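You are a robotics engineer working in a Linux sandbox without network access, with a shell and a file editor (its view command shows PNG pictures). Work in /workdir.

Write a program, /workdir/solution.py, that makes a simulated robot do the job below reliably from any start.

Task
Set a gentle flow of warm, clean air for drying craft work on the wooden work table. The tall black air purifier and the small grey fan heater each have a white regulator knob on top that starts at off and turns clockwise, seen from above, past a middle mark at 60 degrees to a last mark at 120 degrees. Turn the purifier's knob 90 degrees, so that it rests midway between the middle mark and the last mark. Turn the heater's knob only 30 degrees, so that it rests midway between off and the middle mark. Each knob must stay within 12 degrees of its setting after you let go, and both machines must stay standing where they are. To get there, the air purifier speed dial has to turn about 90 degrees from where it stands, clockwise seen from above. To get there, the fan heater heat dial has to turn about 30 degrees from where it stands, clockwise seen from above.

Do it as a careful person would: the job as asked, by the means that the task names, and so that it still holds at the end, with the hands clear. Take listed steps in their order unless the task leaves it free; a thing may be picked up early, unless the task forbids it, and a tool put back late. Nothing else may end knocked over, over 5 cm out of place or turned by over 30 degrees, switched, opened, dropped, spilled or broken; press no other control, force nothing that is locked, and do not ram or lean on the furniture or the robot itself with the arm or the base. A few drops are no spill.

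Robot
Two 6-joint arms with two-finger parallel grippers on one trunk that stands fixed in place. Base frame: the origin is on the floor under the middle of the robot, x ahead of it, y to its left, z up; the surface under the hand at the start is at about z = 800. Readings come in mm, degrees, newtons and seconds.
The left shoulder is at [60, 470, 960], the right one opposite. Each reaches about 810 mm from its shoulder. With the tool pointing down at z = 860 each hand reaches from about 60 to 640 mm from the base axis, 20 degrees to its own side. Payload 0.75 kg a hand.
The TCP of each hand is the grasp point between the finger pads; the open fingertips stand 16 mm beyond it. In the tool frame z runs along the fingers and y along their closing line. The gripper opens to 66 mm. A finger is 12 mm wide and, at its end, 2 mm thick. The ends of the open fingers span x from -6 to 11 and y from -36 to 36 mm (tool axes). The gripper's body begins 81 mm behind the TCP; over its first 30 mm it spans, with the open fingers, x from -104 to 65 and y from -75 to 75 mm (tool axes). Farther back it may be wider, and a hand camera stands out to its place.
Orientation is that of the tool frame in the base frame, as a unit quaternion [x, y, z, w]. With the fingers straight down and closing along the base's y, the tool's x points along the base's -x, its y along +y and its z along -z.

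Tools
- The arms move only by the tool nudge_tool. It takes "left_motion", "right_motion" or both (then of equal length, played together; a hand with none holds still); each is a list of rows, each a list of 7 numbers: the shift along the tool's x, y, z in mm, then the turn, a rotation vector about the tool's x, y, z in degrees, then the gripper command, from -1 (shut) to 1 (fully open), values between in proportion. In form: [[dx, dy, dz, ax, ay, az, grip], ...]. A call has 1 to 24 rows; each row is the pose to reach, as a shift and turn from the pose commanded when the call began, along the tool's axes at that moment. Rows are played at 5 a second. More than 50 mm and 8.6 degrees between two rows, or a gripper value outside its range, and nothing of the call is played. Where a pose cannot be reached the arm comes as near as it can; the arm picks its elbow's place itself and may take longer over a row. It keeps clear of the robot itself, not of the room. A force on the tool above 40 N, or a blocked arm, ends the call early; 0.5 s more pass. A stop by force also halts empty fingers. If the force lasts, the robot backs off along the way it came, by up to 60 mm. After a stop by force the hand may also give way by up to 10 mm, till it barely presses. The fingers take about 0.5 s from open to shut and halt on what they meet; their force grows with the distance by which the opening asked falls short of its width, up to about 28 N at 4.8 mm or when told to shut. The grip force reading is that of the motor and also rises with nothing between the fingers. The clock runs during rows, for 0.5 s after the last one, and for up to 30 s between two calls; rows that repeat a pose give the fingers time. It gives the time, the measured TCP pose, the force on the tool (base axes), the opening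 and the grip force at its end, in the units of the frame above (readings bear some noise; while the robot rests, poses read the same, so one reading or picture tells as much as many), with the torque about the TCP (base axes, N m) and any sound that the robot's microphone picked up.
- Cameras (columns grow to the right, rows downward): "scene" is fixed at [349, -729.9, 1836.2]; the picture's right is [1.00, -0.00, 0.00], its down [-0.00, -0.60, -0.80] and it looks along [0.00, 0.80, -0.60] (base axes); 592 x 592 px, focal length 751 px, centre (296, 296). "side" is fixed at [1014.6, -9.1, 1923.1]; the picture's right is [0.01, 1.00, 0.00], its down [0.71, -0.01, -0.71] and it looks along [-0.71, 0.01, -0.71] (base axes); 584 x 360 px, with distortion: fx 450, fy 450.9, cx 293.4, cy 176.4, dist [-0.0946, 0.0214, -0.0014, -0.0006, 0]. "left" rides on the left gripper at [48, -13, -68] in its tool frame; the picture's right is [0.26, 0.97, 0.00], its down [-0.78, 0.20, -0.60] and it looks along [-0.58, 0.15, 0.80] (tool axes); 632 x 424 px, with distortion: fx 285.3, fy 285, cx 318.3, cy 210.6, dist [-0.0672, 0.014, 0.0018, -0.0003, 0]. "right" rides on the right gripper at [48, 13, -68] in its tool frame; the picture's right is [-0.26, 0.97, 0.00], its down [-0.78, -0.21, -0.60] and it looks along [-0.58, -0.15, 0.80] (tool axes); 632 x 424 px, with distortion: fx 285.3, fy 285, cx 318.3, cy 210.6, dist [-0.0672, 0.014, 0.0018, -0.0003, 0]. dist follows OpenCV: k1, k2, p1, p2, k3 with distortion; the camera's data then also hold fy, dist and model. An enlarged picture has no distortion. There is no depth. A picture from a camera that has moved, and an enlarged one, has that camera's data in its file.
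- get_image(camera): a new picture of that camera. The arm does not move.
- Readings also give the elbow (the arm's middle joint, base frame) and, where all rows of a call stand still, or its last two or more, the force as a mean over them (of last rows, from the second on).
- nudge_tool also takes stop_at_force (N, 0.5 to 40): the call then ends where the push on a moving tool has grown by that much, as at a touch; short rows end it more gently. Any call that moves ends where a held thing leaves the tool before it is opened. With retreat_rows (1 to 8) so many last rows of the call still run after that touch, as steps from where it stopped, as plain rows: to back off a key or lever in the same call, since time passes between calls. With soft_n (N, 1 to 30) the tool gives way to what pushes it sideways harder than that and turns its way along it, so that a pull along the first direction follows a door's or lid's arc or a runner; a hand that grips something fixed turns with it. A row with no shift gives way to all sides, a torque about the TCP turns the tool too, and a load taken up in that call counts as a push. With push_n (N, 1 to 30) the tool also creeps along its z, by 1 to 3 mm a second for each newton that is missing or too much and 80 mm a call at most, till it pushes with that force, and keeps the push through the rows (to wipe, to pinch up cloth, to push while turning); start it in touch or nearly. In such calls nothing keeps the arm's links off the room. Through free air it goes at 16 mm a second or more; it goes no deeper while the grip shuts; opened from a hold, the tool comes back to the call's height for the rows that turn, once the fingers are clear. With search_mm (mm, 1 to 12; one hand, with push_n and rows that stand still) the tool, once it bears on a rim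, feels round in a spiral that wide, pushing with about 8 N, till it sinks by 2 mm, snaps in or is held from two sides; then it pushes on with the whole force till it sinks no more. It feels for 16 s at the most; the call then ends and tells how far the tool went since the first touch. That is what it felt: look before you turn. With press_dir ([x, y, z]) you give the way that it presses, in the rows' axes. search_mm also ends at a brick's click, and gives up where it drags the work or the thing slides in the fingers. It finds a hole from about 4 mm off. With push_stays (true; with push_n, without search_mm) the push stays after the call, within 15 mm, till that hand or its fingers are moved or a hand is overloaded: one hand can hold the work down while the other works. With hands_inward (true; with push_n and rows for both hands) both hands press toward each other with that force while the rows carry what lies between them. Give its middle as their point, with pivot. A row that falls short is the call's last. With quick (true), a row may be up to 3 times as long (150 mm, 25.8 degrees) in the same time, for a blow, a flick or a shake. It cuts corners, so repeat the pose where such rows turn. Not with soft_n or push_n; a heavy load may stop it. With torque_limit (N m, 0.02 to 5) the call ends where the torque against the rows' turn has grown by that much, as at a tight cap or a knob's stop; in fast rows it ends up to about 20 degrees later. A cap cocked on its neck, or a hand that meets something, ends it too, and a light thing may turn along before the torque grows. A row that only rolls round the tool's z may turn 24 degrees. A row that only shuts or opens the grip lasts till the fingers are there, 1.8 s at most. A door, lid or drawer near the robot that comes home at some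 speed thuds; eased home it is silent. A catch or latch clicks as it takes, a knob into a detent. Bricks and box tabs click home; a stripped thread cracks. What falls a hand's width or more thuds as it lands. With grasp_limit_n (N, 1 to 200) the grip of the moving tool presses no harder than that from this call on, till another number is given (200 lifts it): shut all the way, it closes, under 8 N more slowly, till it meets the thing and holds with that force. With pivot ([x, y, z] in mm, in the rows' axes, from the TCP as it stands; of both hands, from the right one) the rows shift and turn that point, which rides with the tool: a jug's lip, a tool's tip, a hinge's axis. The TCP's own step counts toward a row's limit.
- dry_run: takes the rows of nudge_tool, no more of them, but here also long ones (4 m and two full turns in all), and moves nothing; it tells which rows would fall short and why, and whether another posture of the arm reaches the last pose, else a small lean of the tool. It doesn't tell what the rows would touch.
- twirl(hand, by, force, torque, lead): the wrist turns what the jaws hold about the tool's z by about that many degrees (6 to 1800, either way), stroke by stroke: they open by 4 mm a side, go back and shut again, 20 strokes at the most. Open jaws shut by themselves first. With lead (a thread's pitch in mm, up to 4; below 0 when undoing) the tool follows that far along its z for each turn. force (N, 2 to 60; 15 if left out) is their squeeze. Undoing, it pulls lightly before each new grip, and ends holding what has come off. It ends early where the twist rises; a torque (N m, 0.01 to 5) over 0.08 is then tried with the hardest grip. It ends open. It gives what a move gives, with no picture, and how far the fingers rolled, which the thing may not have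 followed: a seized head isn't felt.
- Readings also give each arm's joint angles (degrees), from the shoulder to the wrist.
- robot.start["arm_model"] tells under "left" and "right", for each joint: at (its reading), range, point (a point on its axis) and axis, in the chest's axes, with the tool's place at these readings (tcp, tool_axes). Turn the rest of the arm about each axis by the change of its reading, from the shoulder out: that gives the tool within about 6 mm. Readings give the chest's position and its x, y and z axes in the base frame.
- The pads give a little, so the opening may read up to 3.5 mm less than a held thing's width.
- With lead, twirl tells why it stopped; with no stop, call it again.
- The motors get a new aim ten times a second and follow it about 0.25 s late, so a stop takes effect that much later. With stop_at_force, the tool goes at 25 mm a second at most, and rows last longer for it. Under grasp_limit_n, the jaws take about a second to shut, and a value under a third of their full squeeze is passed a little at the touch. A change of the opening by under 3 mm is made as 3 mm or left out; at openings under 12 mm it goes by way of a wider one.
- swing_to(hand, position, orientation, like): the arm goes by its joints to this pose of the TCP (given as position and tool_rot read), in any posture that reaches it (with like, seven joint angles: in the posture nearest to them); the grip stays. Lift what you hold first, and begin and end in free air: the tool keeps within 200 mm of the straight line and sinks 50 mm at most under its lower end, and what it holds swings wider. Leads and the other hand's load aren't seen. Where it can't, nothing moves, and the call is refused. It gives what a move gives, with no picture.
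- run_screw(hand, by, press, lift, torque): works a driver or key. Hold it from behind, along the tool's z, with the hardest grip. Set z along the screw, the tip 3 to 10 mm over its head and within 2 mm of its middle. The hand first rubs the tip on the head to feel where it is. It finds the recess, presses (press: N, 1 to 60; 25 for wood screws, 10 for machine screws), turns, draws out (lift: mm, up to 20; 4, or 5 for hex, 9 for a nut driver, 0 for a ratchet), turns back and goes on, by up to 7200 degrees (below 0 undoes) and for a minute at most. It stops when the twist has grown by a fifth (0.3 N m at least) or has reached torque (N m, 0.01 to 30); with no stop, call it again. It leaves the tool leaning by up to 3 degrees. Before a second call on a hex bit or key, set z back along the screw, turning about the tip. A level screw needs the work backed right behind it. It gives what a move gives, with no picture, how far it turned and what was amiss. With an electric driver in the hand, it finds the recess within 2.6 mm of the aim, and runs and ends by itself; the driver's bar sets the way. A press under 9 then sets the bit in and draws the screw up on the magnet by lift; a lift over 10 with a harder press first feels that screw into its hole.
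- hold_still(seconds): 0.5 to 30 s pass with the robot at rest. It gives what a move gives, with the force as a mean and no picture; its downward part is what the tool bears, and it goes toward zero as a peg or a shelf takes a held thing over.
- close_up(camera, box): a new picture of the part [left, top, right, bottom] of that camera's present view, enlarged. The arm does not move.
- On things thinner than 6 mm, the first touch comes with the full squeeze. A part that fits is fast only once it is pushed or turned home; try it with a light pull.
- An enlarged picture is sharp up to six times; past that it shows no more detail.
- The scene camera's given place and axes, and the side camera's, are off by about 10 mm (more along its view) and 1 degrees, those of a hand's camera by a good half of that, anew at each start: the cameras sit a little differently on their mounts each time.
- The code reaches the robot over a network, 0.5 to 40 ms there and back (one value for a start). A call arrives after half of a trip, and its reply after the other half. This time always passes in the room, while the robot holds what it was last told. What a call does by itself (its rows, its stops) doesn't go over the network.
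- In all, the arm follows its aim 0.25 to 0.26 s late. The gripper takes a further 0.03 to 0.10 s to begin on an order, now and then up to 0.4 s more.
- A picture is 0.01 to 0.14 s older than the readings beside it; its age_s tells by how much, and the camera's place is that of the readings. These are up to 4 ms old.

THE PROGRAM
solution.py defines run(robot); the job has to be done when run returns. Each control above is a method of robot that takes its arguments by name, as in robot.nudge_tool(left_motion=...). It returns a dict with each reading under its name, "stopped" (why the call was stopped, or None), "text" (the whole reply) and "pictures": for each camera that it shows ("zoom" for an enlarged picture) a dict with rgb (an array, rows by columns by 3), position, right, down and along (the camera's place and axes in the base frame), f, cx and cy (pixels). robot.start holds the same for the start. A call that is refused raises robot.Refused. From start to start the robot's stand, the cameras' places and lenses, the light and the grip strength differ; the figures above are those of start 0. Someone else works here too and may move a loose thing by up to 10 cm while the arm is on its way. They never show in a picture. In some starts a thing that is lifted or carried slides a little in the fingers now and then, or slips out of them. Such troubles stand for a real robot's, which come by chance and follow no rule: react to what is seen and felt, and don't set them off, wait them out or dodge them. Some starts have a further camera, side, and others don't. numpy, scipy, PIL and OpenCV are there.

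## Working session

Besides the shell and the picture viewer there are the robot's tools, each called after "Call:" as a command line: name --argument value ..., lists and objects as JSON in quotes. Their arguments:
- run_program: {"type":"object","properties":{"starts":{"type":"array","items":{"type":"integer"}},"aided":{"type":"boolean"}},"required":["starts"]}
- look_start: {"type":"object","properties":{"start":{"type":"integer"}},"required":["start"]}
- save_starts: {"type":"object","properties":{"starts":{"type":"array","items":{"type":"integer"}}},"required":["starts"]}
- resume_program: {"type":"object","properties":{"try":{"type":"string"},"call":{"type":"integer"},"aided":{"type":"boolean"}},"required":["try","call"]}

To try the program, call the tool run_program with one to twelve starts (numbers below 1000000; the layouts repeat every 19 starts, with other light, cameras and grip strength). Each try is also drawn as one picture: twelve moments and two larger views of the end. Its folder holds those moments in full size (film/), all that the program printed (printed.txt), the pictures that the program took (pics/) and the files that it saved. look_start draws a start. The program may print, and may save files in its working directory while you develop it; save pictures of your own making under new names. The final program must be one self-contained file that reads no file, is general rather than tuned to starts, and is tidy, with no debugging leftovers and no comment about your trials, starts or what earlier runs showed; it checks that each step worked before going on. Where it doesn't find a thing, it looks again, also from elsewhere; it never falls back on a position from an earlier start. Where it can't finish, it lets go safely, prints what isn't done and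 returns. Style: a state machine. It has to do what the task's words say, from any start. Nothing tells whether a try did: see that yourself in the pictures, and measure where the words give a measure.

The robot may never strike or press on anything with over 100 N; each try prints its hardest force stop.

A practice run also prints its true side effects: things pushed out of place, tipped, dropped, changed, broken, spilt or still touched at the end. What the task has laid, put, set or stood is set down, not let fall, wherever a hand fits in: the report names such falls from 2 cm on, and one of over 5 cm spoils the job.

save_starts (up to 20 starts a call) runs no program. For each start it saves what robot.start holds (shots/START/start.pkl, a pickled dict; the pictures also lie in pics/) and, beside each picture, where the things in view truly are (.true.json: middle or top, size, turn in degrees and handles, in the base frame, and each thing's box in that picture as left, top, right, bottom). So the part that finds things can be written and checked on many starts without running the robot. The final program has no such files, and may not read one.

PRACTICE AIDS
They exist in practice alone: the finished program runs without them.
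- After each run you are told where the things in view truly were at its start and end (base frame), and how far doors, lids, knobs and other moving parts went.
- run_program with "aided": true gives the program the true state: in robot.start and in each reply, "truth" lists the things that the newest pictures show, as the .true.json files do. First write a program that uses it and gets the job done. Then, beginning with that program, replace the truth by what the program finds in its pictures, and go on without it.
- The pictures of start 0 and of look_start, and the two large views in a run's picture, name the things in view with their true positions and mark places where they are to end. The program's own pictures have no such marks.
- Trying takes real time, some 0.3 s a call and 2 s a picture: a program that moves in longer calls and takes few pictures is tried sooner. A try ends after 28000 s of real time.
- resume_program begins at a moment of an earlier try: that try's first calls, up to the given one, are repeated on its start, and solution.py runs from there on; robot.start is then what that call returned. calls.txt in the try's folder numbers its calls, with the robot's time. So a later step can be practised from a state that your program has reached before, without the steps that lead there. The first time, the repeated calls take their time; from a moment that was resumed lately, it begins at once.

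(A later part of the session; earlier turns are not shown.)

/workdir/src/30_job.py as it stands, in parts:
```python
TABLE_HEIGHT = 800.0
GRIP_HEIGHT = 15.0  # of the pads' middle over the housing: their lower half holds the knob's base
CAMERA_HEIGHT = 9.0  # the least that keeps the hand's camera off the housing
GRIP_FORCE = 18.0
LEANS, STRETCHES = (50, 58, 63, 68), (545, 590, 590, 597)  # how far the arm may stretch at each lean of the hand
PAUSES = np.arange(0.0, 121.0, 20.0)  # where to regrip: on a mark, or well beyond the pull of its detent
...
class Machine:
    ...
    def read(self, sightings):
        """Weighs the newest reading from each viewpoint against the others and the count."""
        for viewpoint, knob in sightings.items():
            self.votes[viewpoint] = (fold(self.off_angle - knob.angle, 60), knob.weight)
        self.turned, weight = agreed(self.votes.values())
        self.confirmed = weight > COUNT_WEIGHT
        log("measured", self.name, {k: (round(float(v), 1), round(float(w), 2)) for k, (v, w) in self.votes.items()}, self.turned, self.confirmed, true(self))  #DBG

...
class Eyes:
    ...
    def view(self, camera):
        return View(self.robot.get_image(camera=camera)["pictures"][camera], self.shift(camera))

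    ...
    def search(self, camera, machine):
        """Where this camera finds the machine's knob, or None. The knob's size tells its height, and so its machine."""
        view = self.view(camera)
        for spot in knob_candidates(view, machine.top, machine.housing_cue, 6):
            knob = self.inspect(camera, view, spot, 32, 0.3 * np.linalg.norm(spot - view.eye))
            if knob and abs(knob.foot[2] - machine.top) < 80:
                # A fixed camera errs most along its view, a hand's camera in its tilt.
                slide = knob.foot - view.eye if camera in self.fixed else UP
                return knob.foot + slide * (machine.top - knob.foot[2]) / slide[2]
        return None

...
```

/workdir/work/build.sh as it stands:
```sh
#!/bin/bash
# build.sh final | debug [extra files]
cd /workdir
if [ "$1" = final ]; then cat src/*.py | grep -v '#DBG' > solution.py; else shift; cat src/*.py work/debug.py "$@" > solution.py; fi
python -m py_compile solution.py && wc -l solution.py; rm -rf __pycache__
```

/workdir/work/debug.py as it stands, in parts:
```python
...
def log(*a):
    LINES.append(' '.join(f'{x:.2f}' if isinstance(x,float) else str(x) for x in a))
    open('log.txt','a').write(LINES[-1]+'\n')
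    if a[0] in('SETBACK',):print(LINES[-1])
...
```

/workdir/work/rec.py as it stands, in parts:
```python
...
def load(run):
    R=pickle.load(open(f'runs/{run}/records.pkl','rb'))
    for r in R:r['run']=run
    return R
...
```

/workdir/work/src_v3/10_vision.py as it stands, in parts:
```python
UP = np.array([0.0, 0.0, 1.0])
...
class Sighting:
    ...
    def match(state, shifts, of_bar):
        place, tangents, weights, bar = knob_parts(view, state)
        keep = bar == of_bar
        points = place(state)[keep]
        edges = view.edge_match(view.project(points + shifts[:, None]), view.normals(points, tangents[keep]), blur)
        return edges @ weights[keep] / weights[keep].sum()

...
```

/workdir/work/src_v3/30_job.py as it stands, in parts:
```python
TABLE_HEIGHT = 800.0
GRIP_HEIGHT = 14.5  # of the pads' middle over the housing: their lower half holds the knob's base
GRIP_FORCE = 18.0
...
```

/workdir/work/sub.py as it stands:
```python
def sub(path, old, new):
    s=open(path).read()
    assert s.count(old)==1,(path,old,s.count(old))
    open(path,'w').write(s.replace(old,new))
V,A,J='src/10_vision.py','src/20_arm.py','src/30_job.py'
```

```bash
cd /workdir && python work/clear.py runs/018_* && python work/stats.py runs/018_* | grep -v '^   ' ; grep -n -B14 -A14 SETBACK runs/018_start51/log.txt | cut -c1-220; cat work/rec.py
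```

```text
runs/018_start20 n 24 z 7.9-19.8 lean in 60.5  59.6-61.6 tilt -0.2 cam read min 5.6 med 12.8 | tilted min 5.9 aim-at first 10.8 min 6.9 el 34.5-38.3
runs/018_start23 n 23 z 9.0-23.3 lean in 60.0  59.3-60.8 tilt 0.5 cam read min 8.3 med 14.0 | tilted min 7.5 aim-at first 2.4 min 0.0 el 35.5-38.4
runs/018_start29 n 23 z 8.1-20.3 lean in 59.6  58.7-60.5 tilt 1.7 cam read min 8.3 med 14.3 | tilted min 5.6 aim-at first 6.0 min 0.8 el 33.2-36.2
runs/018_start32 n 22 z 9.9-19.0 lean in 59.4  58.9-59.9 tilt 1.4 cam read min 10.4 med 15.4 | tilted min 8.2 aim-at first 10.4 min 8.0 el 33.7-35.6
runs/018_start39 n 22 z 10.6-19.0 lean in 60.5  59.7-61.1 tilt -0.1 cam read min 8.0 med 12.5 | tilted min 8.1 aim-at first 9.0 min 9.0 el 33.7-37.4
runs/018_start42 n 21 z 11.0-19.2 lean in 59.5  59.5-60.7 tilt 1.5 cam read min 9.8 med 14.1 | tilted min 7.5 aim-at first 10.6 min 6.0 el 35.5-37.7
runs/018_start45 n 21 z 12.1-18.9 lean in 59.4  59.0-60.4 tilt 2.9 cam read min 11.7 med 13.8 | tilted min 7.2 aim-at first 10.4 min 4.9 el 35.2-37.3
runs/018_start48 n 22 z 11.3-22.0 lean in 59.6  58.6-60.7 tilt 1.7 cam read min 10.7 med 13.3 | tilted min 8.0 aim-at first 9.0 min -0.4 el 34.6-37.1
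runs/018_start51 n 23 z 11.0-21.8 lean in 59.3  58.9-60.2 tilt 1.7 cam read min 11.7 med 15.2 | tilted min 8.9 aim-at first 10.3 min 1.3 el 34.5-36.6
runs/018_start53 n 25 z 10.4-22.0 lean in 59.6  58.6-60.8 tilt 1.0 cam read min 10.8 med 13.9 | tilted min 9.3 aim-at first 8.4 min 0.7 el 33.3-36.5
runs/018_start20 z grip 11.6-16.7 all 7.9-19.8 w 35.8-36.5 Fmax 32 winds 19 strokes 7 lean [60.5, 44.5] hand q min 0.51 0.40 setbacks 0
runs/018_start23 z grip 12.1-20.4 all 9.0-23.3 w 35.3-36.1 Fmax 31 winds 15 strokes 7 lean [60.0, 45.7] hand q min 0.48 0.34 setbacks 0
runs/018_start29 z grip 8.1-15.8 all 8.1-21.0 w 35.6-37.1 Fmax 30 winds 16 strokes 7 lean [59.6, 43.4] hand q min 0.47 0.39 setbacks 0
runs/018_start32 z grip 13.5-17.6 all 9.9-19.0 w 35.6-36.3 Fmax 28 winds 17 strokes 7 lean [59.4, 44.3] hand q min 0.46 0.39 setbacks 0
runs/018_start39 z grip 12.5-16.8 all 10.6-19.0 w 35.8-36.5 Fmax 33 winds 16 strokes 7 lean [60.5, 44.3] hand q min 0.48 0.37 setbacks 0
runs/018_start42 z grip 11.2-19.2 all 11.0-20.4 w 35.6-36.5 Fmax 29 winds 15 strokes 7 lean [59.5, 44.7] hand q min 0.43 0.41 setbacks 0
runs/018_start45 z grip 12.1-18.0 all 12.1-18.9 w 35.6-36.5 Fmax 27 winds 14 strokes 7 lean [59.4, 44.6] hand q min 0.50 0.36 setbacks 0
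runs/018_start48 z grip 11.4-16.9 all 11.3-22.0 w 35.2-36.6 Fmax 32 winds 14 strokes 7 lean [59.6, 44.4] hand q min 0.50 0.34 setbacks 0
runs/018_start51 z grip 13.3-21.8 all 11.0-21.8 w 34.8-36.3 Fmax 28 winds 20 strokes 7 lean [59.3, 44.4] hand q min 0.35 0.19 setbacks 1
runs/018_start53 z grip 12.4-16.9 all 10.4-22.0 w 35.7-36.5 Fmax 34 winds 18 strokes 7 lean [59.6, 44.3] hand q min 0.46 0.41 setbacks 0
1-== next_knob
2-== find
3-  look scene s32 foot [ 646.9  213.6 1215.8] off [  4.4 -38.9  22.8] ang 2.4 tilt [ 1.  -0.4] q 0.60 0.56
4-== approach
5-fingers left [-1.3  3.6  6.1] 0.68
6-  off    aim [-120.   -0.   87.] at [-121.9   -1.7   84.5] phi 0.1 lean 54.3 sh 1.3 el 60.3 w 56.1 F [-14.1  -0.1 -14.8] count 0.0 true 0.0 
7-== measure
8-  look left s45 foot [ 678.6  246.1 1193.1] off [37.3 -8.2  0.1] ang 25.2 tilt [1.5 0.8] q 0.35 0.19
9:SETBACK the hand's camera did not see the knob
10-== recover
11-== find
12-  look scene s32 foot [ 646.9  213.6 1215.8] off [  4.4 -38.9  22.8] ang 2.6 tilt [ 1.  -0.4] q 0.60 0.56
13-== approach
14-  off    aim [-117.4   24.9   87. ] at [-118.4   25.    85. ] phi -12.0 lean 54.4 sh 4.1 el 56.7 w 56.1 F [-16.5  -1.5 -14.8] count 0.0 true 0.0 
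15-== measure
16-  look left s45 foot [ 650.1  198.6 1188.6] off [  8.8 -55.7  -4.4] ang -1.1 tilt [-0.3  0.4] q 0.36 0.34
17-  off    aim [-117.4   24.9   87. ] at [-118.3   27.    84.8] phi -11.9 lean 54.4 sh 10.8 el 48.4 w 56.1 F [-17.8  -1.1 -16. ] count 0.0 true 0.0 
18-  look left s15 foot [ 649.1  200.8 1189.9] off [-1.1  2.3  1.4] ang -1.4 tilt [0.5 1.2] q 0.47 0.44
19-  look scene s35 foot [ 646.7  214.4 1215.4] off [-4.1 14.4 22.8] ang 1.9 tilt [ 1.4 -0.4] q 0.60 0.55
20-  look side s35 foot [ 645.1  204.7 1194.2] off [-5.7  4.6  1.6] ang -0.5 tilt [ 0.4 -0.2] q 0.65 0.32
21-measured air purifier {'count': (0.0, 0.6), 'scene': (-2.3, 0.51), 'side': (0.1, 1.11), ('left', np.float64(-12.0)): (1.0, 1.02)} 0.00 True true 0.0
22-== straddle
23-  look left s12 foot [ 652.5  203.4 1190.1] off [ 2.5  3.  -1.7] ang 0.3 tilt [0.7 1.6] q 0.55 0.40
import sys,pickle,time,glob
sys.path.insert(0,'work');from mont import mont
for f in('00_head','10_vision','20_arm'):exec(open(f'src/{f}.py').read())
np.set_printoptions(precision=1,suppress=True,linewidth=200)
def load(run):
    R=pickle.load(open(f'runs/{run}/records.pkl','rb'))
    for r in R:r['run']=run
    return R
def view(r):
    pic=dict(r['pic']);pic['rgb']=cv2.imdecode(pic['rgb'],1)
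    return View(pic,r['shift'])
def draw(v,state,rad=45,size=300,dots=True,text=''):
    im=v.rgb[:,:,::-1].astype(np.uint8).copy()
    place,_,w,bar=knob_parts(v,state);px=v.project(place(state))
    c=v.project(state[:3]+12*UP);k=size/(2*rad*v.scale(state[:3]))
    M=np.array([[k,0,size/2-k*c[0]],[0,k,size/2-k*c[1]]]);im=cv2.warpAffine(im,M,(size,size),flags=cv2.INTER_CUBIC)
    if dots:
        for p,b in zip(px,bar):
            q=M@np.r_[p,1];cv2.circle(im,(int(q[0]*16),int(q[1]*16)),16,(0,0,255) if b else (0,255,0),-1,shift=4)
    cv2.putText(im,text,(3,14),0,.45,(0,255,255),1)
    return im
```

```bash
cd /workdir && sed -n 23,60p runs/018_start51/log.txt | cut -c1-200; echo; grep -E '^  (in|wind|shut|turn|lifted) ' runs/018_start29/log.txt | head -26 | cut -c1-200; echo;  grep -E '^  (in|wind|shut|turn|lifted) ' runs/018_start23/log.txt | head -26 | cut -c1-200
```

```text
  look left s12 foot [ 652.5  203.4 1190.1] off [ 2.5  3.  -1.7] ang 0.3 tilt [0.7 1.6] q 0.55 0.40
  in     aim [-1.9 -0.7 27. ] at [ 1.3 -2.5 16.7] phi -0.1 lean 59.3 sh 30.3 el 34.6 w 56.1 F [-12.5  -1.3 -10.1] count 0.0 true 0.0 
== stroke
  wind   aim [-3.1  1.6 25.1] at [ 0.9  2.6 14.7] phi 10.1 lean 60.1 sh 30.1 el 35.9 w 56.1 F [16.1 -1.1 11.3] count 0.0 true 0.0 
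  wind   aim [-4.1 -1.  25.4] at [ 0.3  0.1 12.1] phi 9.9 lean 59.5 sh 30.1 el 36.0 w 56.1 F [-12.2   0.9 -10.6] count 0.0 true 0.0 
  wind   aim [-4.5 -1.1 28.3] at [-0.8  0.2 16.6] phi 10.0 lean 59.9 sh 30.1 el 35.2 w 56.1 F [-0.4  0.6 -0.2] count 0.0 true 0.0 
  shut   aim [-4.5 -1.1 28.3] at [-1.7  0.8 20.2] phi 10.3 lean 60.1 sh 30.1 el 34.7 w 34.8 F [17.1 -2.  15.2] count 0.0 true 0.2 
  turn   aim [-4.5 -0.3 28.6] at [-2.  -0.5 21.8] phi -9.6 lean 60.1 sh 30.0 el 34.5 w 34.8 F [ 0.4 -0.9  1.5] count 19.8 true 19.2 
== stroke
  wind   aim [-2.9  0.  20.7] at [-0.1  1.6 16. ] phi 9.8 lean 60.1 sh 29.8 el 36.1 w 55.9 F [11.8 -0.7  9.7] count 19.8 true 19.2 
  shut   aim [-2.9  0.  20.7] at [ 0.   1.5 14.8] phi 10.1 lean 60.1 sh 29.8 el 36.4 w 36.1 F [14.6  0.1 11.6] count 19.8 true 19.0 
  turn   aim [-3.  -0.1 21.2] at [-0.2 -1.  16.5] phi -10.3 lean 60.2 sh 29.9 el 35.9 w 36.1 F [-21.7  -3.1  -8.6] count 40.2 true 38.7 
== stroke
  wind   aim [-2.9  0.4 21. ] at [-0.5  1.1 14.1] phi 9.6 lean 59.7 sh 29.8 el 36.2 w 56.1 F [0.7 0.6 1.2] count 40.2 true 38.7 
  shut   aim [-2.9  0.4 21. ] at [-0.1  1.4 13.4] phi 9.9 lean 59.8 sh 29.9 el 36.3 w 36.3 F [-18.9   3.5 -11.6] count 40.2 true 38.7 
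  turn   aim [-3.   0.4 21.2] at [ 0.5 -0.7 14.2] phi -9.8 lean 60.0 sh 29.9 el 36.2 w 36.3 F [21.8  0.3 18.3] count 59.8 true 57.6 
== stroke
  wind   aim [-3.3  1.5 21.4] at [-1.1  2.6 15.8] phi 10.0 lean 59.9 sh 29.8 el 35.9 w 56.3 F [-16.7   1.8 -10.6] count 59.8 true 60.1 
  wind   aim [-2.2 -1.2 20.5] at [-1.1 -0.4 16.3] phi 9.9 lean 60.1 sh 29.8 el 35.9 w 56.3 F [-15.3   2.1  -8.7] count 59.8 true 60.1 
  shut   aim [-2.2 -1.2 20.5] at [-0.6  1.3 16.7] phi 10.0 lean 60.1 sh 29.8 el 36.0 w 35.9 F [-0.   0.5  3.1] count 59.8 true 60.3 
  turn   aim [-2.2 -0.2 20.5] at [-0.4 -0.7 17.8] phi -9.4 lean 60.1 sh 29.9 el 35.5 w 35.9 F [-9.2 -1.7  0. ] count 79.2 true 79.1 
== stroke
  wind   aim [-1.6 -0.2 16.9] at [ 0.8  1.1 11. ] phi 4.8 lean 59.0 sh 29.7 el 36.4 w 55.9 F [-6.7  1.6 -3.8] count 79.2 true 79.1 
  wind   aim [-2.4 -1.3 20.8] at [ 0.2  0.  11.7] phi 5.3 lean 58.9 sh 29.8 el 36.2 w 55.9 F [-20.8   1.1 -13.7] count 79.2 true 79.1 
  wind   aim [-2.7 -1.3 24.1] at [-1.1  0.1 17.9] phi 5.4 lean 59.3 sh 29.8 el 35.1 w 55.9 F [-11.1   1.3  -6.8] count 79.2 true 79.1 
  wind   aim [-1.5 -1.4 21.2] at [-0.2 -0.4 19.2] phi 5.3 lean 59.8 sh 29.8 el 35.2 w 55.9 F [9.3 0.1 8.5] count 79.2 true 79.1 
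  wind   aim [-1.3 -1.  17. ] at [ 0.4 -0.3 15.4] phi 5.3 lean 59.5 sh 29.8 el 35.8 w 55.9 F [9.5 0.2 9.4] count 79.2 true 79.1 
  shut   aim [-1.3 -1.  17. ] at [ 0.5  0.7 15.3] phi 5.5 lean 59.5 sh 29.8 el 35.9 w 35.9 F [17.1  0.1 16.5] count 79.2 true 79.1 
  turn   aim [-1.3 -0.8 16.9] at [ 0.7 -0.3 15.6] phi -4.8 lean 59.8 sh 29.4 el 36.6 w 35.9 F [-10.3  -1.1   0.1] count 89.5 true 89.0 
== withdraw
  lifted aim [-30.7  -1.7  83.4] at [-19.4  -0.7  59.4] phi -4.9 lean 63.0 sh 25.6 el 36.1 w 55.9 F [14.   1.5  3.6] count 89.5 true 89.0 
  off    aim [-117.4   24.9   87. ] at [-118.8   25.3   83.3] phi -12.0 lean 54.5 sh 10.9 el 48.2 w 55.9 F [-18.3  -2.1 -15.9] count 89.5 true 89.0 
== measure
  look left s45 foot [ 646.   202.3 1191.6] off [-5.2 -1.8  4. ] ang -88.7 tilt [-0.1  0.6] q 0.35 0.31
  look scene s35 foot [ 647.   212.9 1216. ] off [ 0.2 10.5 23.6] ang -90.4 tilt [ 0. -1.] q 0.69 0.44
  look side s35 foot [ 645.5  204.5 1195. ] off [-1.3  2.1  2.6] ang -89.1 tilt [1.3 0.4] q 0.64 0.35
measured air purifier {'count': (89.5, 0.6), 'scene': (90.0, 1.2), 'side': (88.7, 0.9), ('left', np.float64(-12.0)): (88.3, 0.54)} 89.28 True true 89.0
== park

  in     aim [-1.  -0.4 26. ] at [ 1.2 -0.6 20. ] phi 0.1 lean 59.6 sh 30.6 el 33.5 w 56.2 F [-25.3   0.3 -16.7] count -0.0 true 0.0 
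  wind   aim [-2.  -0.4 20.6] at [ 1.   0.3 15.4] phi 9.6 lean 60.1 sh 30.5 el 35.0 w 56.2 F [12.  -0.1  9.7] count -0.0 true 0.0 
  shut   aim [-2.  -0.4 20.6] at [ 0.8  0.6 15.8] phi 9.5 lean 60.1 sh 30.5 el 34.9 w 35.6 F [ 8.2 -1.3  8.9] count -0.0 true 0.3 
  turn   aim [-2.  -0.1 20.4] at [ 1.  -1.4 14.9] phi -9.8 lean 60.2 sh 30.4 el 35.3 w 35.6 F [4.6 0.8 5.3] count 19.3 true 19.2 
  wind   aim [-2.6  0.7 19.3] at [ 0.8  0.8 12. ] phi 9.5 lean 59.6 sh 30.4 el 35.6 w 55.8 F [-1.5  0.9 -1.1] count 19.3 true 19.2 
  wind   aim [-3.4 -0.  22.3] at [-2.   0.3 17.4] phi 10.7 lean 59.7 sh 30.4 el 34.5 w 55.8 F [-5.9  1.6 -2. ] count 19.3 true 19.2 
  wind   aim [-1.4 -0.3 19.9] at [-0.4 -0.1 19.1] phi 10.6 lean 60.5 sh 30.4 el 34.6 w 55.8 F [ 4.8 -0.9  7.1] count 19.3 true 19.2 
  wind   aim [-0.9 -0.1 15.7] at [ 0.8 -1.8 13.6] phi 10.1 lean 60.0 sh 30.4 el 35.5 w 55.8 F [-1.5  0.5  0.7] count 19.3 true 19.2 
  shut   aim [-0.9 -0.1 15.7] at [ 0.8  0.7 12.9] phi 10.2 lean 59.8 sh 30.4 el 35.6 w 36.4 F [0.6 1.1 3.2] count 19.3 true 20.0 
  turn   aim [-1.   0.8 16. ] at [ 1.1 -1.2 11.9] phi -9.9 lean 59.9 sh 30.4 el 35.7 w 36.4 F [10.7 -0.2 11.1] count 39.3 true 39.4 
  wind   aim [-1.7  1.2 17.6] at [ 0.7  1.7 10.6] phi 9.4 lean 59.4 sh 30.4 el 35.8 w 56.2 F [-12.9   1.5  -8.2] count 39.3 true 39.4 
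  wind   aim [-2.4 -0.5 22. ] at [ 0.8 -0.2 12. ] phi 10.5 lean 59.8 sh 30.4 el 35.7 w 56.2 F [-17.2   2.9 -11.6] count 39.3 true 39.4 
  wind   aim [-3.3 -0.3 25. ] at [-1.3  0.2 20.3] phi 10.7 lean 60.3 sh 30.5 el 34.1 w 56.2 F [-25.    4.  -16.5] count 39.3 true 39.4 
  wind   aim [-2.  -0.5 19.7] at [ 0.2 -1.5 15.4] phi 10.2 lean 60.0 sh 30.4 el 35.2 w 56.2 F [11.3 -1.8 10.2] count 39.3 true 39.4 
  shut   aim [-2.  -0.5 19.7] at [2.  0.6 9.2] phi 10.1 lean 59.7 sh 30.4 el 36.2 w 37.1 F [-22.6   3.  -12.3] count 39.3 true 40.6 
  turn   aim [-2.1 -0.9 20.3] at [ 2.1 -1.6  8.1] phi -10.3 lean 59.3 sh 30.8 el 35.5 w 37.1 F [-11.1  -1.4  -4.1] count 59.8 true 60.4 
  wind   aim [-4.   0.4 25.6] at [ 0.2  0.1 17.3] phi 9.6 lean 59.8 sh 30.8 el 33.8 w 56.2 F [8.9 0.3 6.7] count 59.8 true 60.4 
  wind   aim [-4.2  0.3 23.2] at [-0.7  0.3 14.1] phi 10.0 lean 59.2 sh 30.9 el 34.1 w 56.2 F [-12.6   2.5  -8.3] count 59.8 true 60.4 
  shut   aim [-4.2  0.3 23.2] at [ 0.3  0.7 11.7] phi 10.2 lean 59.3 sh 30.7 el 34.9 w 36.7 F [20.  -1.7 16.5] count 59.8 true 60.3 
  turn   aim [-4.2  0.2 23.7] at [ 0.4 -1.2 10.7] phi -10.3 lean 59.1 sh 31.0 el 34.5 w 36.7 F [22.8  1.3 17.4] count 80.2 true 80.1 
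  wind   aim [-4.6  1.  27.3] at [ 0.1  1.2 15.5] phi 4.8 lean 58.7 sh 31.0 el 33.2 w 55.8 F [11.   0.1  7.5] count 80.2 true 80.1 
  shut   aim [-4.6  1.  27.3] at [ 0.   0.1 15.6] phi 4.8 lean 58.7 sh 31.0 el 33.3 w 35.6 F [13.1 -0.2  9.2] count 80.2 true 80.0 
  turn   aim [-4.6  1.2 27.6] at [ 0.  -0.8 15.2] phi -4.9 lean 58.7 sh 30.9 el 33.5 w 35.6 F [12.9 -0.9  6.4] count 89.9 true 89.4 
  lifted aim [-35.2   0.1  93.8] at [-23.   -1.3  66.5] phi -5.0 lean 63.2 sh 25.8 el 34.2 w 55.8 F [15.9  0.5  5.7] count 89.9 true 89.4 
  in     aim [ 0.5 -0.8 25.3] at [-0.2  0.4 16.6] phi 0.3 lean 43.4 sh 28.8 el 62.0 w 56.2 F [-11.1  -1.   -2.9] count 0.0 true 0.0 
  wind   aim [ 0.7 -1.6 23.7] at [ 2.4 -0.3 21. ] phi 9.7 lean 45.3 sh 28.8 el 62.0 w 56.2 F [9.  0.5 5.8] count 0.0 true 0.0 

  in     aim [-2.4  0.5 25.7] at [-1.2 -1.9 23.3] phi -0.1 lean 60.0 sh 29.0 el 35.5 w 56.0 F [-25.7   0.4 -16.8] count -0.0 true 0.0 
  wind   aim [-1.1  1.8 17.2] at [-0.   3.5 16.4] phi 9.9 lean 60.7 sh 28.9 el 37.3 w 56.0 F [ 6.9  0.2 10.1] count -0.0 true 0.0 
  wind   aim [-1.1 -1.7 15.7] at [ 0.8 -0.5 13.6] phi 9.8 lean 60.5 sh 28.9 el 37.9 w 56.0 F [ 8.6 -0.   9.7] count -0.0 true 0.0 
  shut   aim [-1.1 -1.7 15.7] at [ 1.   2.6 12.1] phi 10.3 lean 60.5 sh 28.9 el 38.2 w 36.1 F [13.6 -1.2 13.9] count -0.0 true 0.6 
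  turn   aim [-1.2 -1.3 16.3] at [ 1.   1.  14.2] phi -9.7 lean 60.5 sh 29.0 el 37.6 w 36.1 F [3.4 1.8 6.5] count 20.0 true 20.2 
  wind   aim [-1.8 -3.4 15.8] at [ 1.  -3.4  9. ] phi 9.6 lean 59.9 sh 28.9 el 38.4 w 56.0 F [-8.5  2.2 -6. ] count 20.0 true 20.2 
  wind   aim [-2.9  0.  21.8] at [ 0.5 -2.3 11.7] phi 9.8 lean 60.0 sh 28.9 el 38.0 w 56.0 F [-5.  -0.2 -3.1] count 20.0 true 20.2 
  wind   aim [-3.4  2.4 25.1] at [-1.  -0.9 16.4] phi 9.9 lean 60.5 sh 28.9 el 37.2 w 56.0 F [-21.    0.1 -14. ] count 20.0 true 20.2 
  shut   aim [-3.4  2.4 25.1] at [-1.2  2.2 18.7] phi 10.1 lean 60.6 sh 29.0 el 36.8 w 35.3 F [-22.2   3.6  -9.8] count 20.0 true 20.5 
  turn   aim [-3.5  2.8 25.4] at [-1.   1.4 20.4] phi -9.7 lean 60.8 sh 29.0 el 36.5 w 35.3 F [16.3  1.9 15.8] count 39.9 true 40.1 
  wind   aim [-2.6  1.  20.3] at [-1.   1.4 17.9] phi 10.1 lean 60.7 sh 28.9 el 37.1 w 56.3 F [8.1 0.5 9.6] count 39.9 true 40.1 
  wind   aim [-1.6 -0.3 17.4] at [-0.4  1.2 16.9] phi 10.1 lean 60.6 sh 28.9 el 37.3 w 56.3 F [-8.1  0.6 -2. ] count 39.9 true 40.1 
  wind   aim [-1.2 -1.5 15.4] at [ 0.  -0.5 13.8] phi 10.1 lean 60.4 sh 28.9 el 37.8 w 56.3 F [ 8.  -0.1 10.1] count 39.9 true 40.1 
  shut   aim [-1.2 -1.5 15.4] at [ 0.8  2.7 13.6] phi 10.2 lean 60.7 sh 28.9 el 38.0 w 35.8 F [18.6 -0.2 18.6] count 39.9 true 43.6 
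  turn   aim [-1.2 -1.3 15.9] at [ 1.   1.3 15.9] phi -9.9 lean 60.8 sh 28.9 el 37.7 w 35.8 F [-6.4 -0.9 -0.3] count 60.0 true 63.3 
  wind   aim [-2.1 -1.9 18.5] at [-0.2 -1.2 15.3] phi 9.6 lean 60.6 sh 28.8 el 37.7 w 55.7 F [6.2 0.5 7.9] count 60.0 true 59.6 
  shut   aim [-2.1 -1.9 18.5] at [-0.1  2.2 15.4] phi 9.9 lean 60.5 sh 28.8 el 37.7 w 35.8 F [-13.6   3.7  -3. ] count 60.0 true 60.3 
  turn   aim [-2.1 -1.6 18.8] at [-0.   1.  17.3] phi -9.7 lean 60.7 sh 28.9 el 37.3 w 35.8 F [15.8  1.7 13.4] count 79.6 true 79.5 
  wind   aim [-2.1 -1.9 18.4] at [ 0.  -1.5 12.6] phi 4.7 lean 59.3 sh 28.8 el 37.5 w 56.0 F [-21.9   1.6 -15.2] count 79.6 true 79.6 
  wind   aim [-2.1 -0.4 20.9] at [-0.9 -1.2 17.8] phi 5.1 lean 59.8 sh 28.9 el 36.6 w 56.0 F [-26.    1.8 -16.3] count 79.6 true 79.6 
  wind   aim [-1.2  0.8 18. ] at [-0.1 -1.4 15. ] phi 5.1 lean 59.7 sh 28.9 el 37.1 w 56.0 F [ 9.6 -0.9 10.4] count 79.6 true 79.6 
  shut   aim [-1.2  0.8 18. ] at [ 0.5  1.7 14.1] phi 5.5 lean 59.5 sh 29.0 el 37.0 w 36.1 F [ 5.4 -0.4  7.8] count 79.6 true 79.3 
  turn   aim [-1.3  1.3 18.2] at [ 1.   1.3 15.1] phi -4.6 lean 59.9 sh 28.9 el 37.2 w 36.1 F [11.6  0.6 12.7] count 89.7 true 87.9 
  lifted aim [-31.1   0.3  84.5] at [-18.7  -1.   57.7] phi -4.9 lean 63.4 sh 24.9 el 37.4 w 56.0 F [21.1  0.3 10.2] count 89.7 true 87.9 
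  in     aim [ 2.5  1.3 26.2] at [ 3.2  0.8 16.9] phi -0.0 lean 45.7 sh 28.3 el 62.4 w 56.0 F [-1.  -1.2  0.3] count 0.0 true 0.0 
  wind   aim [-0.6  0.5 24.6] at [ 1.4  1.7 19. ] phi 9.7 lean 46.1 sh 28.2 el 62.2 w 56.0 F [1.  1.4 1.4] count 0.0 true 0.0 
```

```bash
cd /workdir && ls work shots | head -120 | tr '\n' ' '; cat > work/fixed_err.py <<'EOF'
import sys,glob,pickle,json,numpy as np
np.set_printoptions(precision=1,suppress=True,linewidth=200)
rows={}
for f in sorted(glob.glob('runs/0*/records.pkl')):
    s=int(f.split('start')[1].split('/')[0])
    try:R=pickle.load(open(f,'rb'))
    except Exception as e:continue
    for r in R:
        if not isinstance(r,dict) or r.get('camera') not in('scene','side') or r.get('base',0)<0.42 or not r.get('truth'):continue
        for name,t in r['truth'].items():
            K=np.array(t['pivot']);foot=r['state'][:3]
            if np.linalg.norm(foot-K)<90 and (s,r['camera'],name) not in rows: rows[s,r['camera'],name]=(foot,K,np.array(r['pic']['position']))
for cam in('scene','side'):
  for name in('air purifier','fan heater'):
    X=[v for k,v in rows.items() if k[1]==cam and k[2]==name]
    if not X:continue
    print(cam,name,len(X))
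    for m in(0,.25,.5,.75,1):
        E=[]
        for foot,K,eye in X:
            sl=foot-eye;a=foot+sl*(K[2]-foot[2])/sl[2];b=np.r_[foot[:2],K[2]]
            E.append(np.linalg.norm(m*a+(1-m)*b-K))
        print('   slide share',m,'rms %.1f'%np.sqrt(np.mean(np.square(E))),'worst',np.sort(E)[-4:])
EOF
python work/fixed_err.py
```

```text
shots: 0 1 10 1001 1002 1003 1004 1005 1006 1007 1008 1009 1010 1011 1012 1013 1014 1015 1016 1017 1018 1019 1020 11 12 13 14 15 16 17 18 19 2 20 21 22 23 24 25 26 27 28 29 3 30 31 32 33 34 35 36 37 38 4 5 500001 500002 500003 500004 500005 500006 500007 500008 500009 500010 500011 500012 500013 500014 500015 500016 500017 500018 500019 500020 6 7 8 9  work: a.png b.png build.sh clear.py data.py debug.py e1.py e2.py e3.py e4.py e5.py e6.py e7.py feats.pkl feats2.pkl fing.py fing2.py k1.py kin.py lib0.py m_scene_0.png m_scene_1.png m_side_0.png m_side_1.png mkscen.py mont.py noside.py rec.py s32_film.png s32_probe.png scen.py shape.py short.py src_v1 src_v2 src_v3 stats.py sub.py scene air purifier 26
   slide share 0 rms 14.9 worst [22.8 25.8 27.  29.4]
   slide share 0.25 rms 16.0 worst [25.4 27.2 29.1 30.1]
   slide share 0.5 rms 17.7 worst [28.9 29.2 34.5 34.8]
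   slide share 0.75 rms 19.8 worst [28.7 33.1 39.7 44.7]
   slide share 1 rms 22.2 worst [28.6 36.9 44.9 55. ]
scene fan heater 26
   slide share 0 rms 18.6 worst [28.4 30.4 31.1 32.2]
   slide share 0.25 rms 18.5 worst [29.1 31.  32.1 32.3]
   slide share 0.5 rms 18.9 worst [30.  31.5 32.3 33.2]
   slide share 0.75 rms 19.7 worst [30.9 32.  32.4 34.3]
   slide share 1 rms 21.0 worst [31.9 32.4 32.6 35.4]
side air purifier 16
   slide share 0 rms 10.9 worst [14.1 15.6 16.5 21.8]
   slide share 0.25 rms 11.5 worst [16.5 17.9 19.2 22.1]
   slide share 0.5 rms 12.4 worst [17.6 19.3 22.5 24.4]
   slide share 0.75 rms 13.5 worst [18.7 20.9 22.8 29.5]
   slide share 1 rms 14.8 worst [19.9 22.6 23.2 34.7]
side fan heater 16
   slide share 0 rms 13.1 worst [12.1 16.2 18.1 35.5]
   slide share 0.25 rms 12.3 worst [13.8 14.2 15.8 31.9]
   slide share 0.5 rms 12.0 worst [14.9 15.5 17.7 28.3]
   slide share 0.75 rms 12.1 worst [15.2 17.1 21.6 24.8]
   slide share 1 rms 12.7 worst [14.8 19.3 21.2 25.7]
```

```bash
cd /workdir && cat > work/zs.py <<'EOF'
import sys,re,glob,numpy as np
np.set_printoptions(precision=1,suppress=True,linewidth=200)
def vec(l,key):return np.array(re.search(key+r' \[([^\]]*)\]',l).group(1).split(),float)
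for pat in sys.argv[1:]:
    G={}
    for d in sorted(glob.glob('runs/'+pat+'*')):
        try:L=open(d+'/log.txt').read().splitlines()
        except: continue
        foot=None;prev=None
        for l in L:
            if l.startswith('  look') and l.split()[1] in('left','right') and l.split()[2]=='s12':foot=vec(l,'foot')
            if re.match(r'  (wind|shut|turn) ',l) and foot is not None:
                k=('P' if foot[2]>1100 else 'H',int(round(foot[0]/50)*50));z=vec(l,' at')[2];g=G.setdefault(k,dict(z=[],dz=[],w=0,s=0))
                if l.split()[0]=='wind':g['w']+=1;prev=z
                else:
                    g['z'].append(z)
                    if l.split()[0]=='shut':g['dz'].append(z-prev);g['s']+=1
    for k,g in sorted(G.items()):
        if g['z']:print(pat,k,'n',len(g['z']),'z mean %.1f sd %.1f range %.1f-%.1f'%(np.mean(g['z']),np.std(g['z']),min(g['z']),max(g['z'])),'drift at shut sd %.1f'%np.std(g['dz']),'winds/stroke %.1f'%(g['w']/g['s']))
EOF
python work/zs.py 012 013 014 016 018
```

```text
012 ('H', 400) n 8 z mean 15.3 sd 1.0 range 14.4-17.4 drift at shut sd 0.5 winds/stroke 2.5
012 ('H', 600) n 4 z mean 15.2 sd 0.3 range 14.9-15.7 drift at shut sd 0.7 winds/stroke 1.5
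012 ('P', 450) n 20 z mean 15.5 sd 1.3 range 13.1-17.7 drift at shut sd 1.1 winds/stroke 1.3
012 ('P', 650) n 10 z mean 17.0 sd 1.3 range 15.6-19.5 drift at shut sd 0.6 winds/stroke 2.0
013 ('H', 450) n 12 z mean 16.0 sd 0.7 range 14.9-16.9 drift at shut sd 0.2 winds/stroke 1.7
013 ('H', 600) n 20 z mean 15.2 sd 1.8 range 11.8-19.7 drift at shut sd 1.2 winds/stroke 1.8
013 ('P', 500) n 30 z mean 16.2 sd 1.7 range 13.6-21.1 drift at shut sd 0.6 winds/stroke 1.8
013 ('P', 650) n 52 z mean 15.4 sd 1.9 range 12.0-21.5 drift at shut sd 1.4 winds/stroke 2.0
014 ('H', 400) n 19 z mean 14.4 sd 1.6 range 11.1-17.3 drift at shut sd 0.7 winds/stroke 1.7
014 ('H', 450) n 13 z mean 14.3 sd 1.0 range 13.1-17.2 drift at shut sd 0.4 winds/stroke 2.3
014 ('H', 600) n 12 z mean 15.5 sd 1.7 range 12.4-18.1 drift at shut sd 0.7 winds/stroke 3.5
014 ('P', 450) n 35 z mean 14.0 sd 1.5 range 9.7-16.5 drift at shut sd 0.6 winds/stroke 1.6
014 ('P', 500) n 31 z mean 15.1 sd 1.5 range 13.0-19.5 drift at shut sd 1.3 winds/stroke 1.7
014 ('P', 650) n 44 z mean 14.6 sd 1.3 range 12.3-18.1 drift at shut sd 0.8 winds/stroke 2.1
016 ('H', 400) n 5 z mean 15.9 sd 1.6 range 13.1-17.7 drift at shut sd 0.4 winds/stroke 2.3
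016 ('H', 450) n 17 z mean 14.3 sd 0.9 range 12.6-16.0 drift at shut sd 0.7 winds/stroke 2.3
016 ('H', 600) n 28 z mean 15.3 sd 1.6 range 13.0-19.6 drift at shut sd 1.2 winds/stroke 2.6
016 ('P', 450) n 23 z mean 15.0 sd 0.9 range 13.7-16.9 drift at shut sd 0.9 winds/stroke 1.3
016 ('P', 500) n 31 z mean 15.1 sd 1.6 range 12.2-19.0 drift at shut sd 0.7 winds/stroke 1.6
016 ('P', 650) n 66 z mean 14.6 sd 1.5 range 10.6-18.6 drift at shut sd 0.8 winds/stroke 2.3
018 ('H', 600) n 40 z mean 14.7 sd 1.5 range 11.6-19.5 drift at shut sd 0.9 winds/stroke 2.4
018 ('P', 650) n 100 z mean 14.7 sd 2.3 range 8.1-21.8 drift at shut sd 1.8 winds/stroke 2.3
```

```bash
cd /workdir && python - <<'EOF'
import sys; sys.path.insert(0,'/workdir/work')
from sub import *
sub(J,'GRIP_HEIGHT = 15.0','GRIP_HEIGHT = 14.5')
sub(J,'(545, 590, 590, 597)','(545, 588, 588, 597)')
sub(J,'''                # A fixed camera errs most along its view, a hand's camera in its tilt.
                slide = knob.foot - view.eye if camera in self.fixed else UP
                return knob.foot + slide * (machine.top - knob.foot[2]) / slide[2]
''','''                return np.r_[knob.foot[:2], machine.top]
''')
EOF
work/build.sh debug
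```

```text
871 solution.py
```

Call:
run_program --starts '[51,29,32,58,61,64,67,40,41,43,44,46]' --aided true

```text
start 51: the program ran to its end; ended at 131 s after 97 calls; force stops 0; side effects: none; picture: runs/019_start51/film.png
truly, at the start (base frame, mm): air purifier speed dial middle [650.0, 200.0, 1204.0], turned to 0.0 degrees (shut 0.0, open 120.0); fan heater heat dial middle [620.0, -165.0, 1034.0], turned to 0.0 degrees (shut 0.0, open 120.0)
truly, at the end (base frame, mm): air purifier speed dial middle [650.0, 200.0, 1204.0], turned to 89.3 degrees (shut 0.0, open 120.0); fan heater heat dial middle [620.0, -165.0, 1034.0], turned to 29.1 degrees (shut 0.0, open 120.0)
truly, parts that move: air purifier speed dial turns from 0 (shut) to 120 (open) degrees: 0 at the start, 0 to 89.3 on the way, 89.3 at the end; fan heater heat dial turns from 0 (shut) to 120 (open) degrees: 0 at the start, 0 to 29.1 on the way, 29.1 at the end
The air purifier's knob rests at 90 degrees.
The fan heater's knob rests at 28 degrees.

start 29: the program ran to its end; ended at 128 s after 87 calls; force stops 0; side effects: none; picture: runs/019_start29/film.png
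truly, at the start (base frame, mm): air purifier speed dial middle [650.0, 200.0, 1204.0], turned to 0.0 degrees (shut 0.0, open 120.0); fan heater heat dial middle [620.0, -165.0, 1034.0], turned to 0.0 degrees (shut 0.0, open 120.0)
truly, at the end (base frame, mm): air purifier speed dial middle [650.0, 200.0, 1204.0], turned to 88.7 degrees (shut 0.0, open 120.0); fan heater heat dial middle [620.0, -166.0, 1034.0], turned to 28.0 degrees (shut 0.0, open 120.0)
truly, parts that move: air purifier speed dial turns from 0 (shut) to 120 (open) degrees: 0 at the start, 0 to 88.7 on the way, 88.7 at the end; fan heater heat dial turns from 0 (shut) to 120 (open) degrees: 0 at the start, 0 to 28 on the way, 28 at the end
The air purifier's knob rests at 89 degrees.
The fan heater's knob rests at 28 degrees.

start 32: the program ran to its end; ended at 131 s after 91 calls; force stops 0; side effects: none; picture: runs/019_start32/film.png
truly, at the start (base frame, mm): air purifier speed dial middle [650.0, 200.0, 1204.0], turned to 0.0 degrees (shut 0.0, open 120.0); fan heater heat dial middle [620.0, -165.0, 1034.0], turned to 0.0 degrees (shut 0.0, open 120.0)
truly, at the end (base frame, mm): air purifier speed dial middle [650.0, 200.0, 1204.0], turned to 87.3 degrees (shut 0.0, open 120.0); fan heater heat dial middle [620.0, -166.0, 1034.0], turned to 30.2 degrees (shut 0.0, open 120.0)
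truly, parts that move: air purifier speed dial turns from 0 (shut) to 120 (open) degrees: 0 at the start, 0 to 87.3 on the way, 87.3 at the end; fan heater heat dial turns from 0 (shut) to 120 (open) degrees: 0 at the start, 0 to 30.2 on the way, 30.2 at the end
The air purifier's knob rests at 87 degrees.
The fan heater's knob rests at 29 degrees.

start 58: the program ran to its end; ended at 133 s after 104 calls; force stops 0; side effects: none; picture: runs/019_start58/film.png
truly, at the start (base frame, mm): air purifier speed dial middle [650.0, 200.0, 1204.0], turned to 0.0 degrees (shut 0.0, open 120.0); fan heater heat dial middle [620.0, -165.0, 1034.0], turned to 0.0 degrees (shut 0.0, open 120.0)
truly, at the end (base frame, mm): air purifier speed dial middle [650.0, 200.0, 1204.0], turned to 91.5 degrees (shut 0.0, open 120.0); fan heater heat dial middle [621.0, -166.0, 1034.0], turned to 29.4 degrees (shut 0.0, open 120.0)
truly, parts that move: air purifier speed dial turns from 0 (shut) to 120 (open) degrees: 0 at the start, 0 to 91.5 on the way, 91.5 at the end; fan heater heat dial turns from 0 (shut) to 120 (open) degrees: 0 at the start, 0 to 29.4 on the way, 29.4 at the end
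The air purifier's knob rests at 91 degrees.
The fan heater's knob rests at 28 degrees.

start 61: the program ran to its end; ended at 124 s after 88 calls; force stops 0; side effects: none; picture: runs/019_start61/film.png
truly, at the start (base frame, mm): air purifier speed dial middle [650.0, 200.0, 1204.0], turned to 0.0 degrees (shut 0.0, open 120.0); fan heater heat dial middle [620.0, -165.0, 1034.0], turned to 0.0 degrees (shut 0.0, open 120.0)
truly, at the end (base frame, mm): air purifier speed dial middle [650.0, 200.0, 1204.0], turned to 89.8 degrees (shut 0.0, open 120.0); fan heater heat dial middle [621.0, -165.0, 1034.0], turned to 31.0 degrees (shut 0.0, open 120.0)
truly, parts that move: air purifier speed dial turns from 0 (shut) to 120 (open) degrees: 0 at the start, 0 to 89.8 on the way, 89.8 at the end; fan heater heat dial turns from 0 (shut) to 120 (open) degrees: 0 at the start, 0 to 31 on the way, 31 at the end
The air purifier's knob rests at 89 degrees.
The fan heater's knob rests at 31 degrees.

start 64: the program ran to its end; ended at 133 s after 97 calls; force stops 0; side effects: none; picture: runs/019_start64/film.png
truly, at the start (base frame, mm): air purifier speed dial middle [650.0, 200.0, 1204.0], turned to 0.0 degrees (shut 0.0, open 120.0); fan heater heat dial middle [620.0, -165.0, 1034.0], turned to 0.0 degrees (shut 0.0, open 120.0)
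truly, at the end (base frame, mm): air purifier speed dial middle [650.0, 200.0, 1204.0], turned to 88.7 degrees (shut 0.0, open 120.0); fan heater heat dial middle [620.0, -165.0, 1034.0], turned to 28.1 degrees (shut 0.0, open 120.0)
truly, parts that move: air purifier speed dial turns from 0 (shut) to 120 (open) degrees: 0 at the start, 0 to 88.7 on the way, 88.7 at the end; fan heater heat dial turns from 0 (shut) to 120 (open) degrees: 0 at the start, 0 to 28.1 on the way, 28.1 at the end
The air purifier's knob rests at 88 degrees.
The fan heater's knob rests at 27 degrees.

start 67: the program ran to its end; ended at 126 s after 85 calls; force stops 0; side effects: none; picture: runs/019_start67/film.png
truly, at the start (base frame, mm): air purifier speed dial middle [650.0, 200.0, 1204.0], turned to 0.0 degrees (shut 0.0, open 120.0); fan heater heat dial middle [620.0, -165.0, 1034.0], turned to 0.0 degrees (shut 0.0, open 120.0)
truly, at the end (base frame, mm): air purifier speed dial middle [650.0, 200.0, 1204.0], turned to 88.7 degrees (shut 0.0, open 120.0); fan heater heat dial middle [620.0, -165.0, 1034.0], turned to 28.5 degrees (shut 0.0, open 120.0)
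truly, parts that move: air purifier speed dial turns from 0 (shut) to 120 (open) degrees: 0 at the start, 0 to 88.7 on the way, 88.7 at the end; fan heater heat dial turns from 0 (shut) to 120 (open) degrees: 0 at the start, 0 to 28.5 on the way, 28.5 at the end
The air purifier's knob rests at 89 degrees.
The fan heater's knob rests at 28 degrees.

start 40: the program ran to its end; ended at 119 s after 87 calls; force stops 0; side effects: none; picture: runs/019_start40/film.png
truly, at the start (base frame, mm): air purifier speed dial middle [450.0, 200.0, 1204.0], turned to 0.0 degrees (shut 0.0, open 120.0); fan heater heat dial middle [420.0, -165.0, 1034.0], turned to 0.0 degrees (shut 0.0, open 120.0); air purifier middle [450.0, 200.0, 1011.0], turned -90.0 degrees; laminating pouch middle [406.0, 460.0, 800.0], turned -90.0 degrees; laminating pouch middle [406.0, 565.0, 800.0], turned -90.0 degrees; laminating pouch middle [406.0, 670.0, 800.0], turned -90.0 degrees
truly, at the end (base frame, mm): air purifier speed dial middle [450.0, 200.0, 1204.0], turned to 90.0 degrees (shut 0.0, open 120.0); fan heater heat dial middle [421.0, -166.0, 1034.0], turned to 30.8 degrees (shut 0.0, open 120.0); air purifier middle [450.0, 200.0, 1011.0], turned -90.0 degrees; laminating pouch middle [406.0, 460.0, 800.0], turned -90.0 degrees; laminating pouch middle [406.0, 565.0, 800.0], turned -90.0 degrees; laminating pouch middle [406.0, 670.0, 800.0], turned -90.0 degrees
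truly, parts that move: air purifier speed dial turns from 0 (shut) to 120 (open) degrees: 0 at the start, 0 to 90 on the way, 90 at the end; fan heater heat dial turns from 0 (shut) to 120 (open) degrees: 0 at the start, 0 to 30.8 on the way, 30.8 at the end
The air purifier's knob rests at 90 degrees.
The fan heater's knob rests at 29 degrees.

start 41: the program ran to its end; ended at 124 s after 94 calls; force stops 0; side effects: none; picture: runs/019_start41/film.png
truly, at the start (base frame, mm): air purifier speed dial middle [500.0, 200.0, 1204.0], turned to 0.0 degrees (shut 0.0, open 120.0); fan heater heat dial middle [470.0, -165.0, 1034.0], turned to 0.0 degrees (shut 0.0, open 120.0); air purifier middle [500.0, 200.0, 1011.0], turned -90.0 degrees; laminating pouch middle [456.0, 460.0, 800.0], turned -90.0 degrees; laminating pouch middle [456.0, 565.0, 800.0], turned -90.0 degrees; laminating pouch middle [456.0, 670.0, 800.0], turned -90.0 degrees
truly, at the end (base frame, mm): air purifier speed dial middle [500.0, 200.0, 1204.0], turned to 88.7 degrees (shut 0.0, open 120.0); fan heater heat dial middle [470.0, -165.0, 1034.0], turned to 27.4 degrees (shut 0.0, open 120.0); air purifier middle [500.0, 200.0, 1011.0], turned -90.0 degrees; laminating pouch middle [456.0, 460.0, 800.0], turned -90.0 degrees; laminating pouch middle [456.0, 565.0, 800.0], turned -90.0 degrees; laminating pouch middle [456.0, 670.0, 800.0], turned -90.0 degrees
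truly, parts that move: air purifier speed dial turns from 0 (shut) to 120 (open) degrees: 0 at the start, 0 to 88.7 on the way, 88.7 at the end; fan heater heat dial turns from 0 (shut) to 120 (open) degrees: 0 at the start, 0 to 27.4 on the way, 27.4 at the end
The air purifier's knob rests at 88 degrees.
The fan heater's knob rests at 28 degrees.

start 43: the program ran to its end; ended at 123 s after 96 calls; force stops 0; side effects: none; picture: runs/019_start43/film.png
truly, at the start (base frame, mm): air purifier speed dial middle [450.0, 200.0, 1204.0], turned to 0.0 degrees (shut 0.0, open 120.0); fan heater heat dial middle [420.0, -165.0, 1034.0], turned to 0.0 degrees (shut 0.0, open 120.0); air purifier middle [450.0, 200.0, 1011.0], turned -90.0 degrees; laminating pouch middle [406.0, 460.0, 800.0], turned -90.0 degrees; laminating pouch middle [406.0, 565.0, 800.0], turned -90.0 degrees; laminating pouch middle [406.0, 670.0, 800.0], turned -90.0 degrees
truly, at the end (base frame, mm): air purifier speed dial middle [450.0, 200.0, 1204.0], turned to 92.6 degrees (shut 0.0, open 120.0); fan heater heat dial middle [419.0, -167.0, 1034.0], turned to 30.2 degrees (shut 0.0, open 120.0); air purifier middle [450.0, 200.0, 1011.0], turned -90.0 degrees; laminating pouch middle [406.0, 460.0, 800.0], turned -90.0 degrees; laminating pouch middle [406.0, 565.0, 800.0], turned -90.0 degrees; laminating pouch middle [406.0, 670.0, 800.0], turned -90.0 degrees
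truly, parts that move: air purifier speed dial turns from 0 (shut) to 120 (open) degrees: 0 at the start, 0 to 92.6 on the way, 92.6 at the end; fan heater heat dial turns from 0 (shut) to 120 (open) degrees: 0 at the start, 0 to 30.2 on the way, 30.2 at the end
The air purifier's knob rests at 92 degrees.
The fan heater's knob rests at 29 degrees.

start 44: the program ran to its end; ended at 119 s after 86 calls; force stops 0; side effects: none; picture: runs/019_start44/film.png
truly, at the start (base frame, mm): air purifier speed dial middle [500.0, 200.0, 1204.0], turned to 0.0 degrees (shut 0.0, open 120.0); fan heater heat dial middle [470.0, -165.0, 1034.0], turned to 0.0 degrees (shut 0.0, open 120.0); air purifier middle [500.0, 200.0, 1011.0], turned -90.0 degrees; laminating pouch middle [456.0, 460.0, 800.0], turned -90.0 degrees; laminating pouch middle [456.0, 565.0, 800.0], turned -90.0 degrees; laminating pouch middle [456.0, 670.0, 800.0], turned -90.0 degrees
truly, at the end (base frame, mm): air purifier speed dial middle [500.0, 200.0, 1204.0], turned to 90.8 degrees (shut 0.0, open 120.0); fan heater heat dial middle [470.0, -165.0, 1034.0], turned to 29.4 degrees (shut 0.0, open 120.0); air purifier middle [500.0, 200.0, 1011.0], turned -90.0 degrees; laminating pouch middle [456.0, 460.0, 800.0], turned -90.0 degrees; laminating pouch middle [456.0, 565.0, 800.0], turned -90.0 degrees
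truly, parts that move: air purifier speed dial turns from 0 (shut) to 120 (open) degrees: 0 at the start, 0 to 90.8 on the way, 90.8 at the end; fan heater heat dial turns from 0 (shut) to 120 (open) degrees: 0 at the start, 0 to 29.4 on the way, 29.4 at the end
The air purifier's knob rests at 90 degrees.
The fan heater's knob rests at 29 degrees.

start 46: the program ran to its end; ended at 115 s after 89 calls; force stops 0; side effects: none; picture: runs/019_start46/film.png
truly, at the start (base frame, mm): air purifier speed dial middle [450.0, 200.0, 1204.0], turned to 0.0 degrees (shut 0.0, open 120.0); fan heater heat dial middle [420.0, -165.0, 1034.0], turned to 0.0 degrees (shut 0.0, open 120.0); air purifier middle [450.0, 200.0, 1011.0], turned -90.0 degrees; laminating pouch middle [406.0, 460.0, 800.0], turned -90.0 degrees; laminating pouch middle [406.0, 565.0, 800.0], turned -90.0 degrees; laminating pouch middle [406.0, 670.0, 800.0], turned -90.0 degrees
truly, at the end (base frame, mm): air purifier speed dial middle [450.0, 200.0, 1204.0], turned to 91.1 degrees (shut 0.0, open 120.0); fan heater heat dial middle [420.0, -165.0, 1034.0], turned to 31.0 degrees (shut 0.0, open 120.0); air purifier middle [450.0, 200.0, 1011.0], turned -90.0 degrees; laminating pouch middle [406.0, 460.0, 800.0], turned -90.0 degrees; laminating pouch middle [406.0, 565.0, 800.0], turned -90.0 degrees; laminating pouch middle [406.0, 670.0, 800.0], turned -90.0 degrees
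truly, parts that move: air purifier speed dial turns from 0 (shut) to 120 (open) degrees: 0 at the start, 0 to 91.1 on the way, 91.1 at the end; fan heater heat dial turns from 0 (shut) to 120 (open) degrees: 0 at the start, 0 to 31 on the way, 31 at the end
The air purifier's knob rests at 91 degrees.
The fan heater's knob rests at 30 degrees.
```

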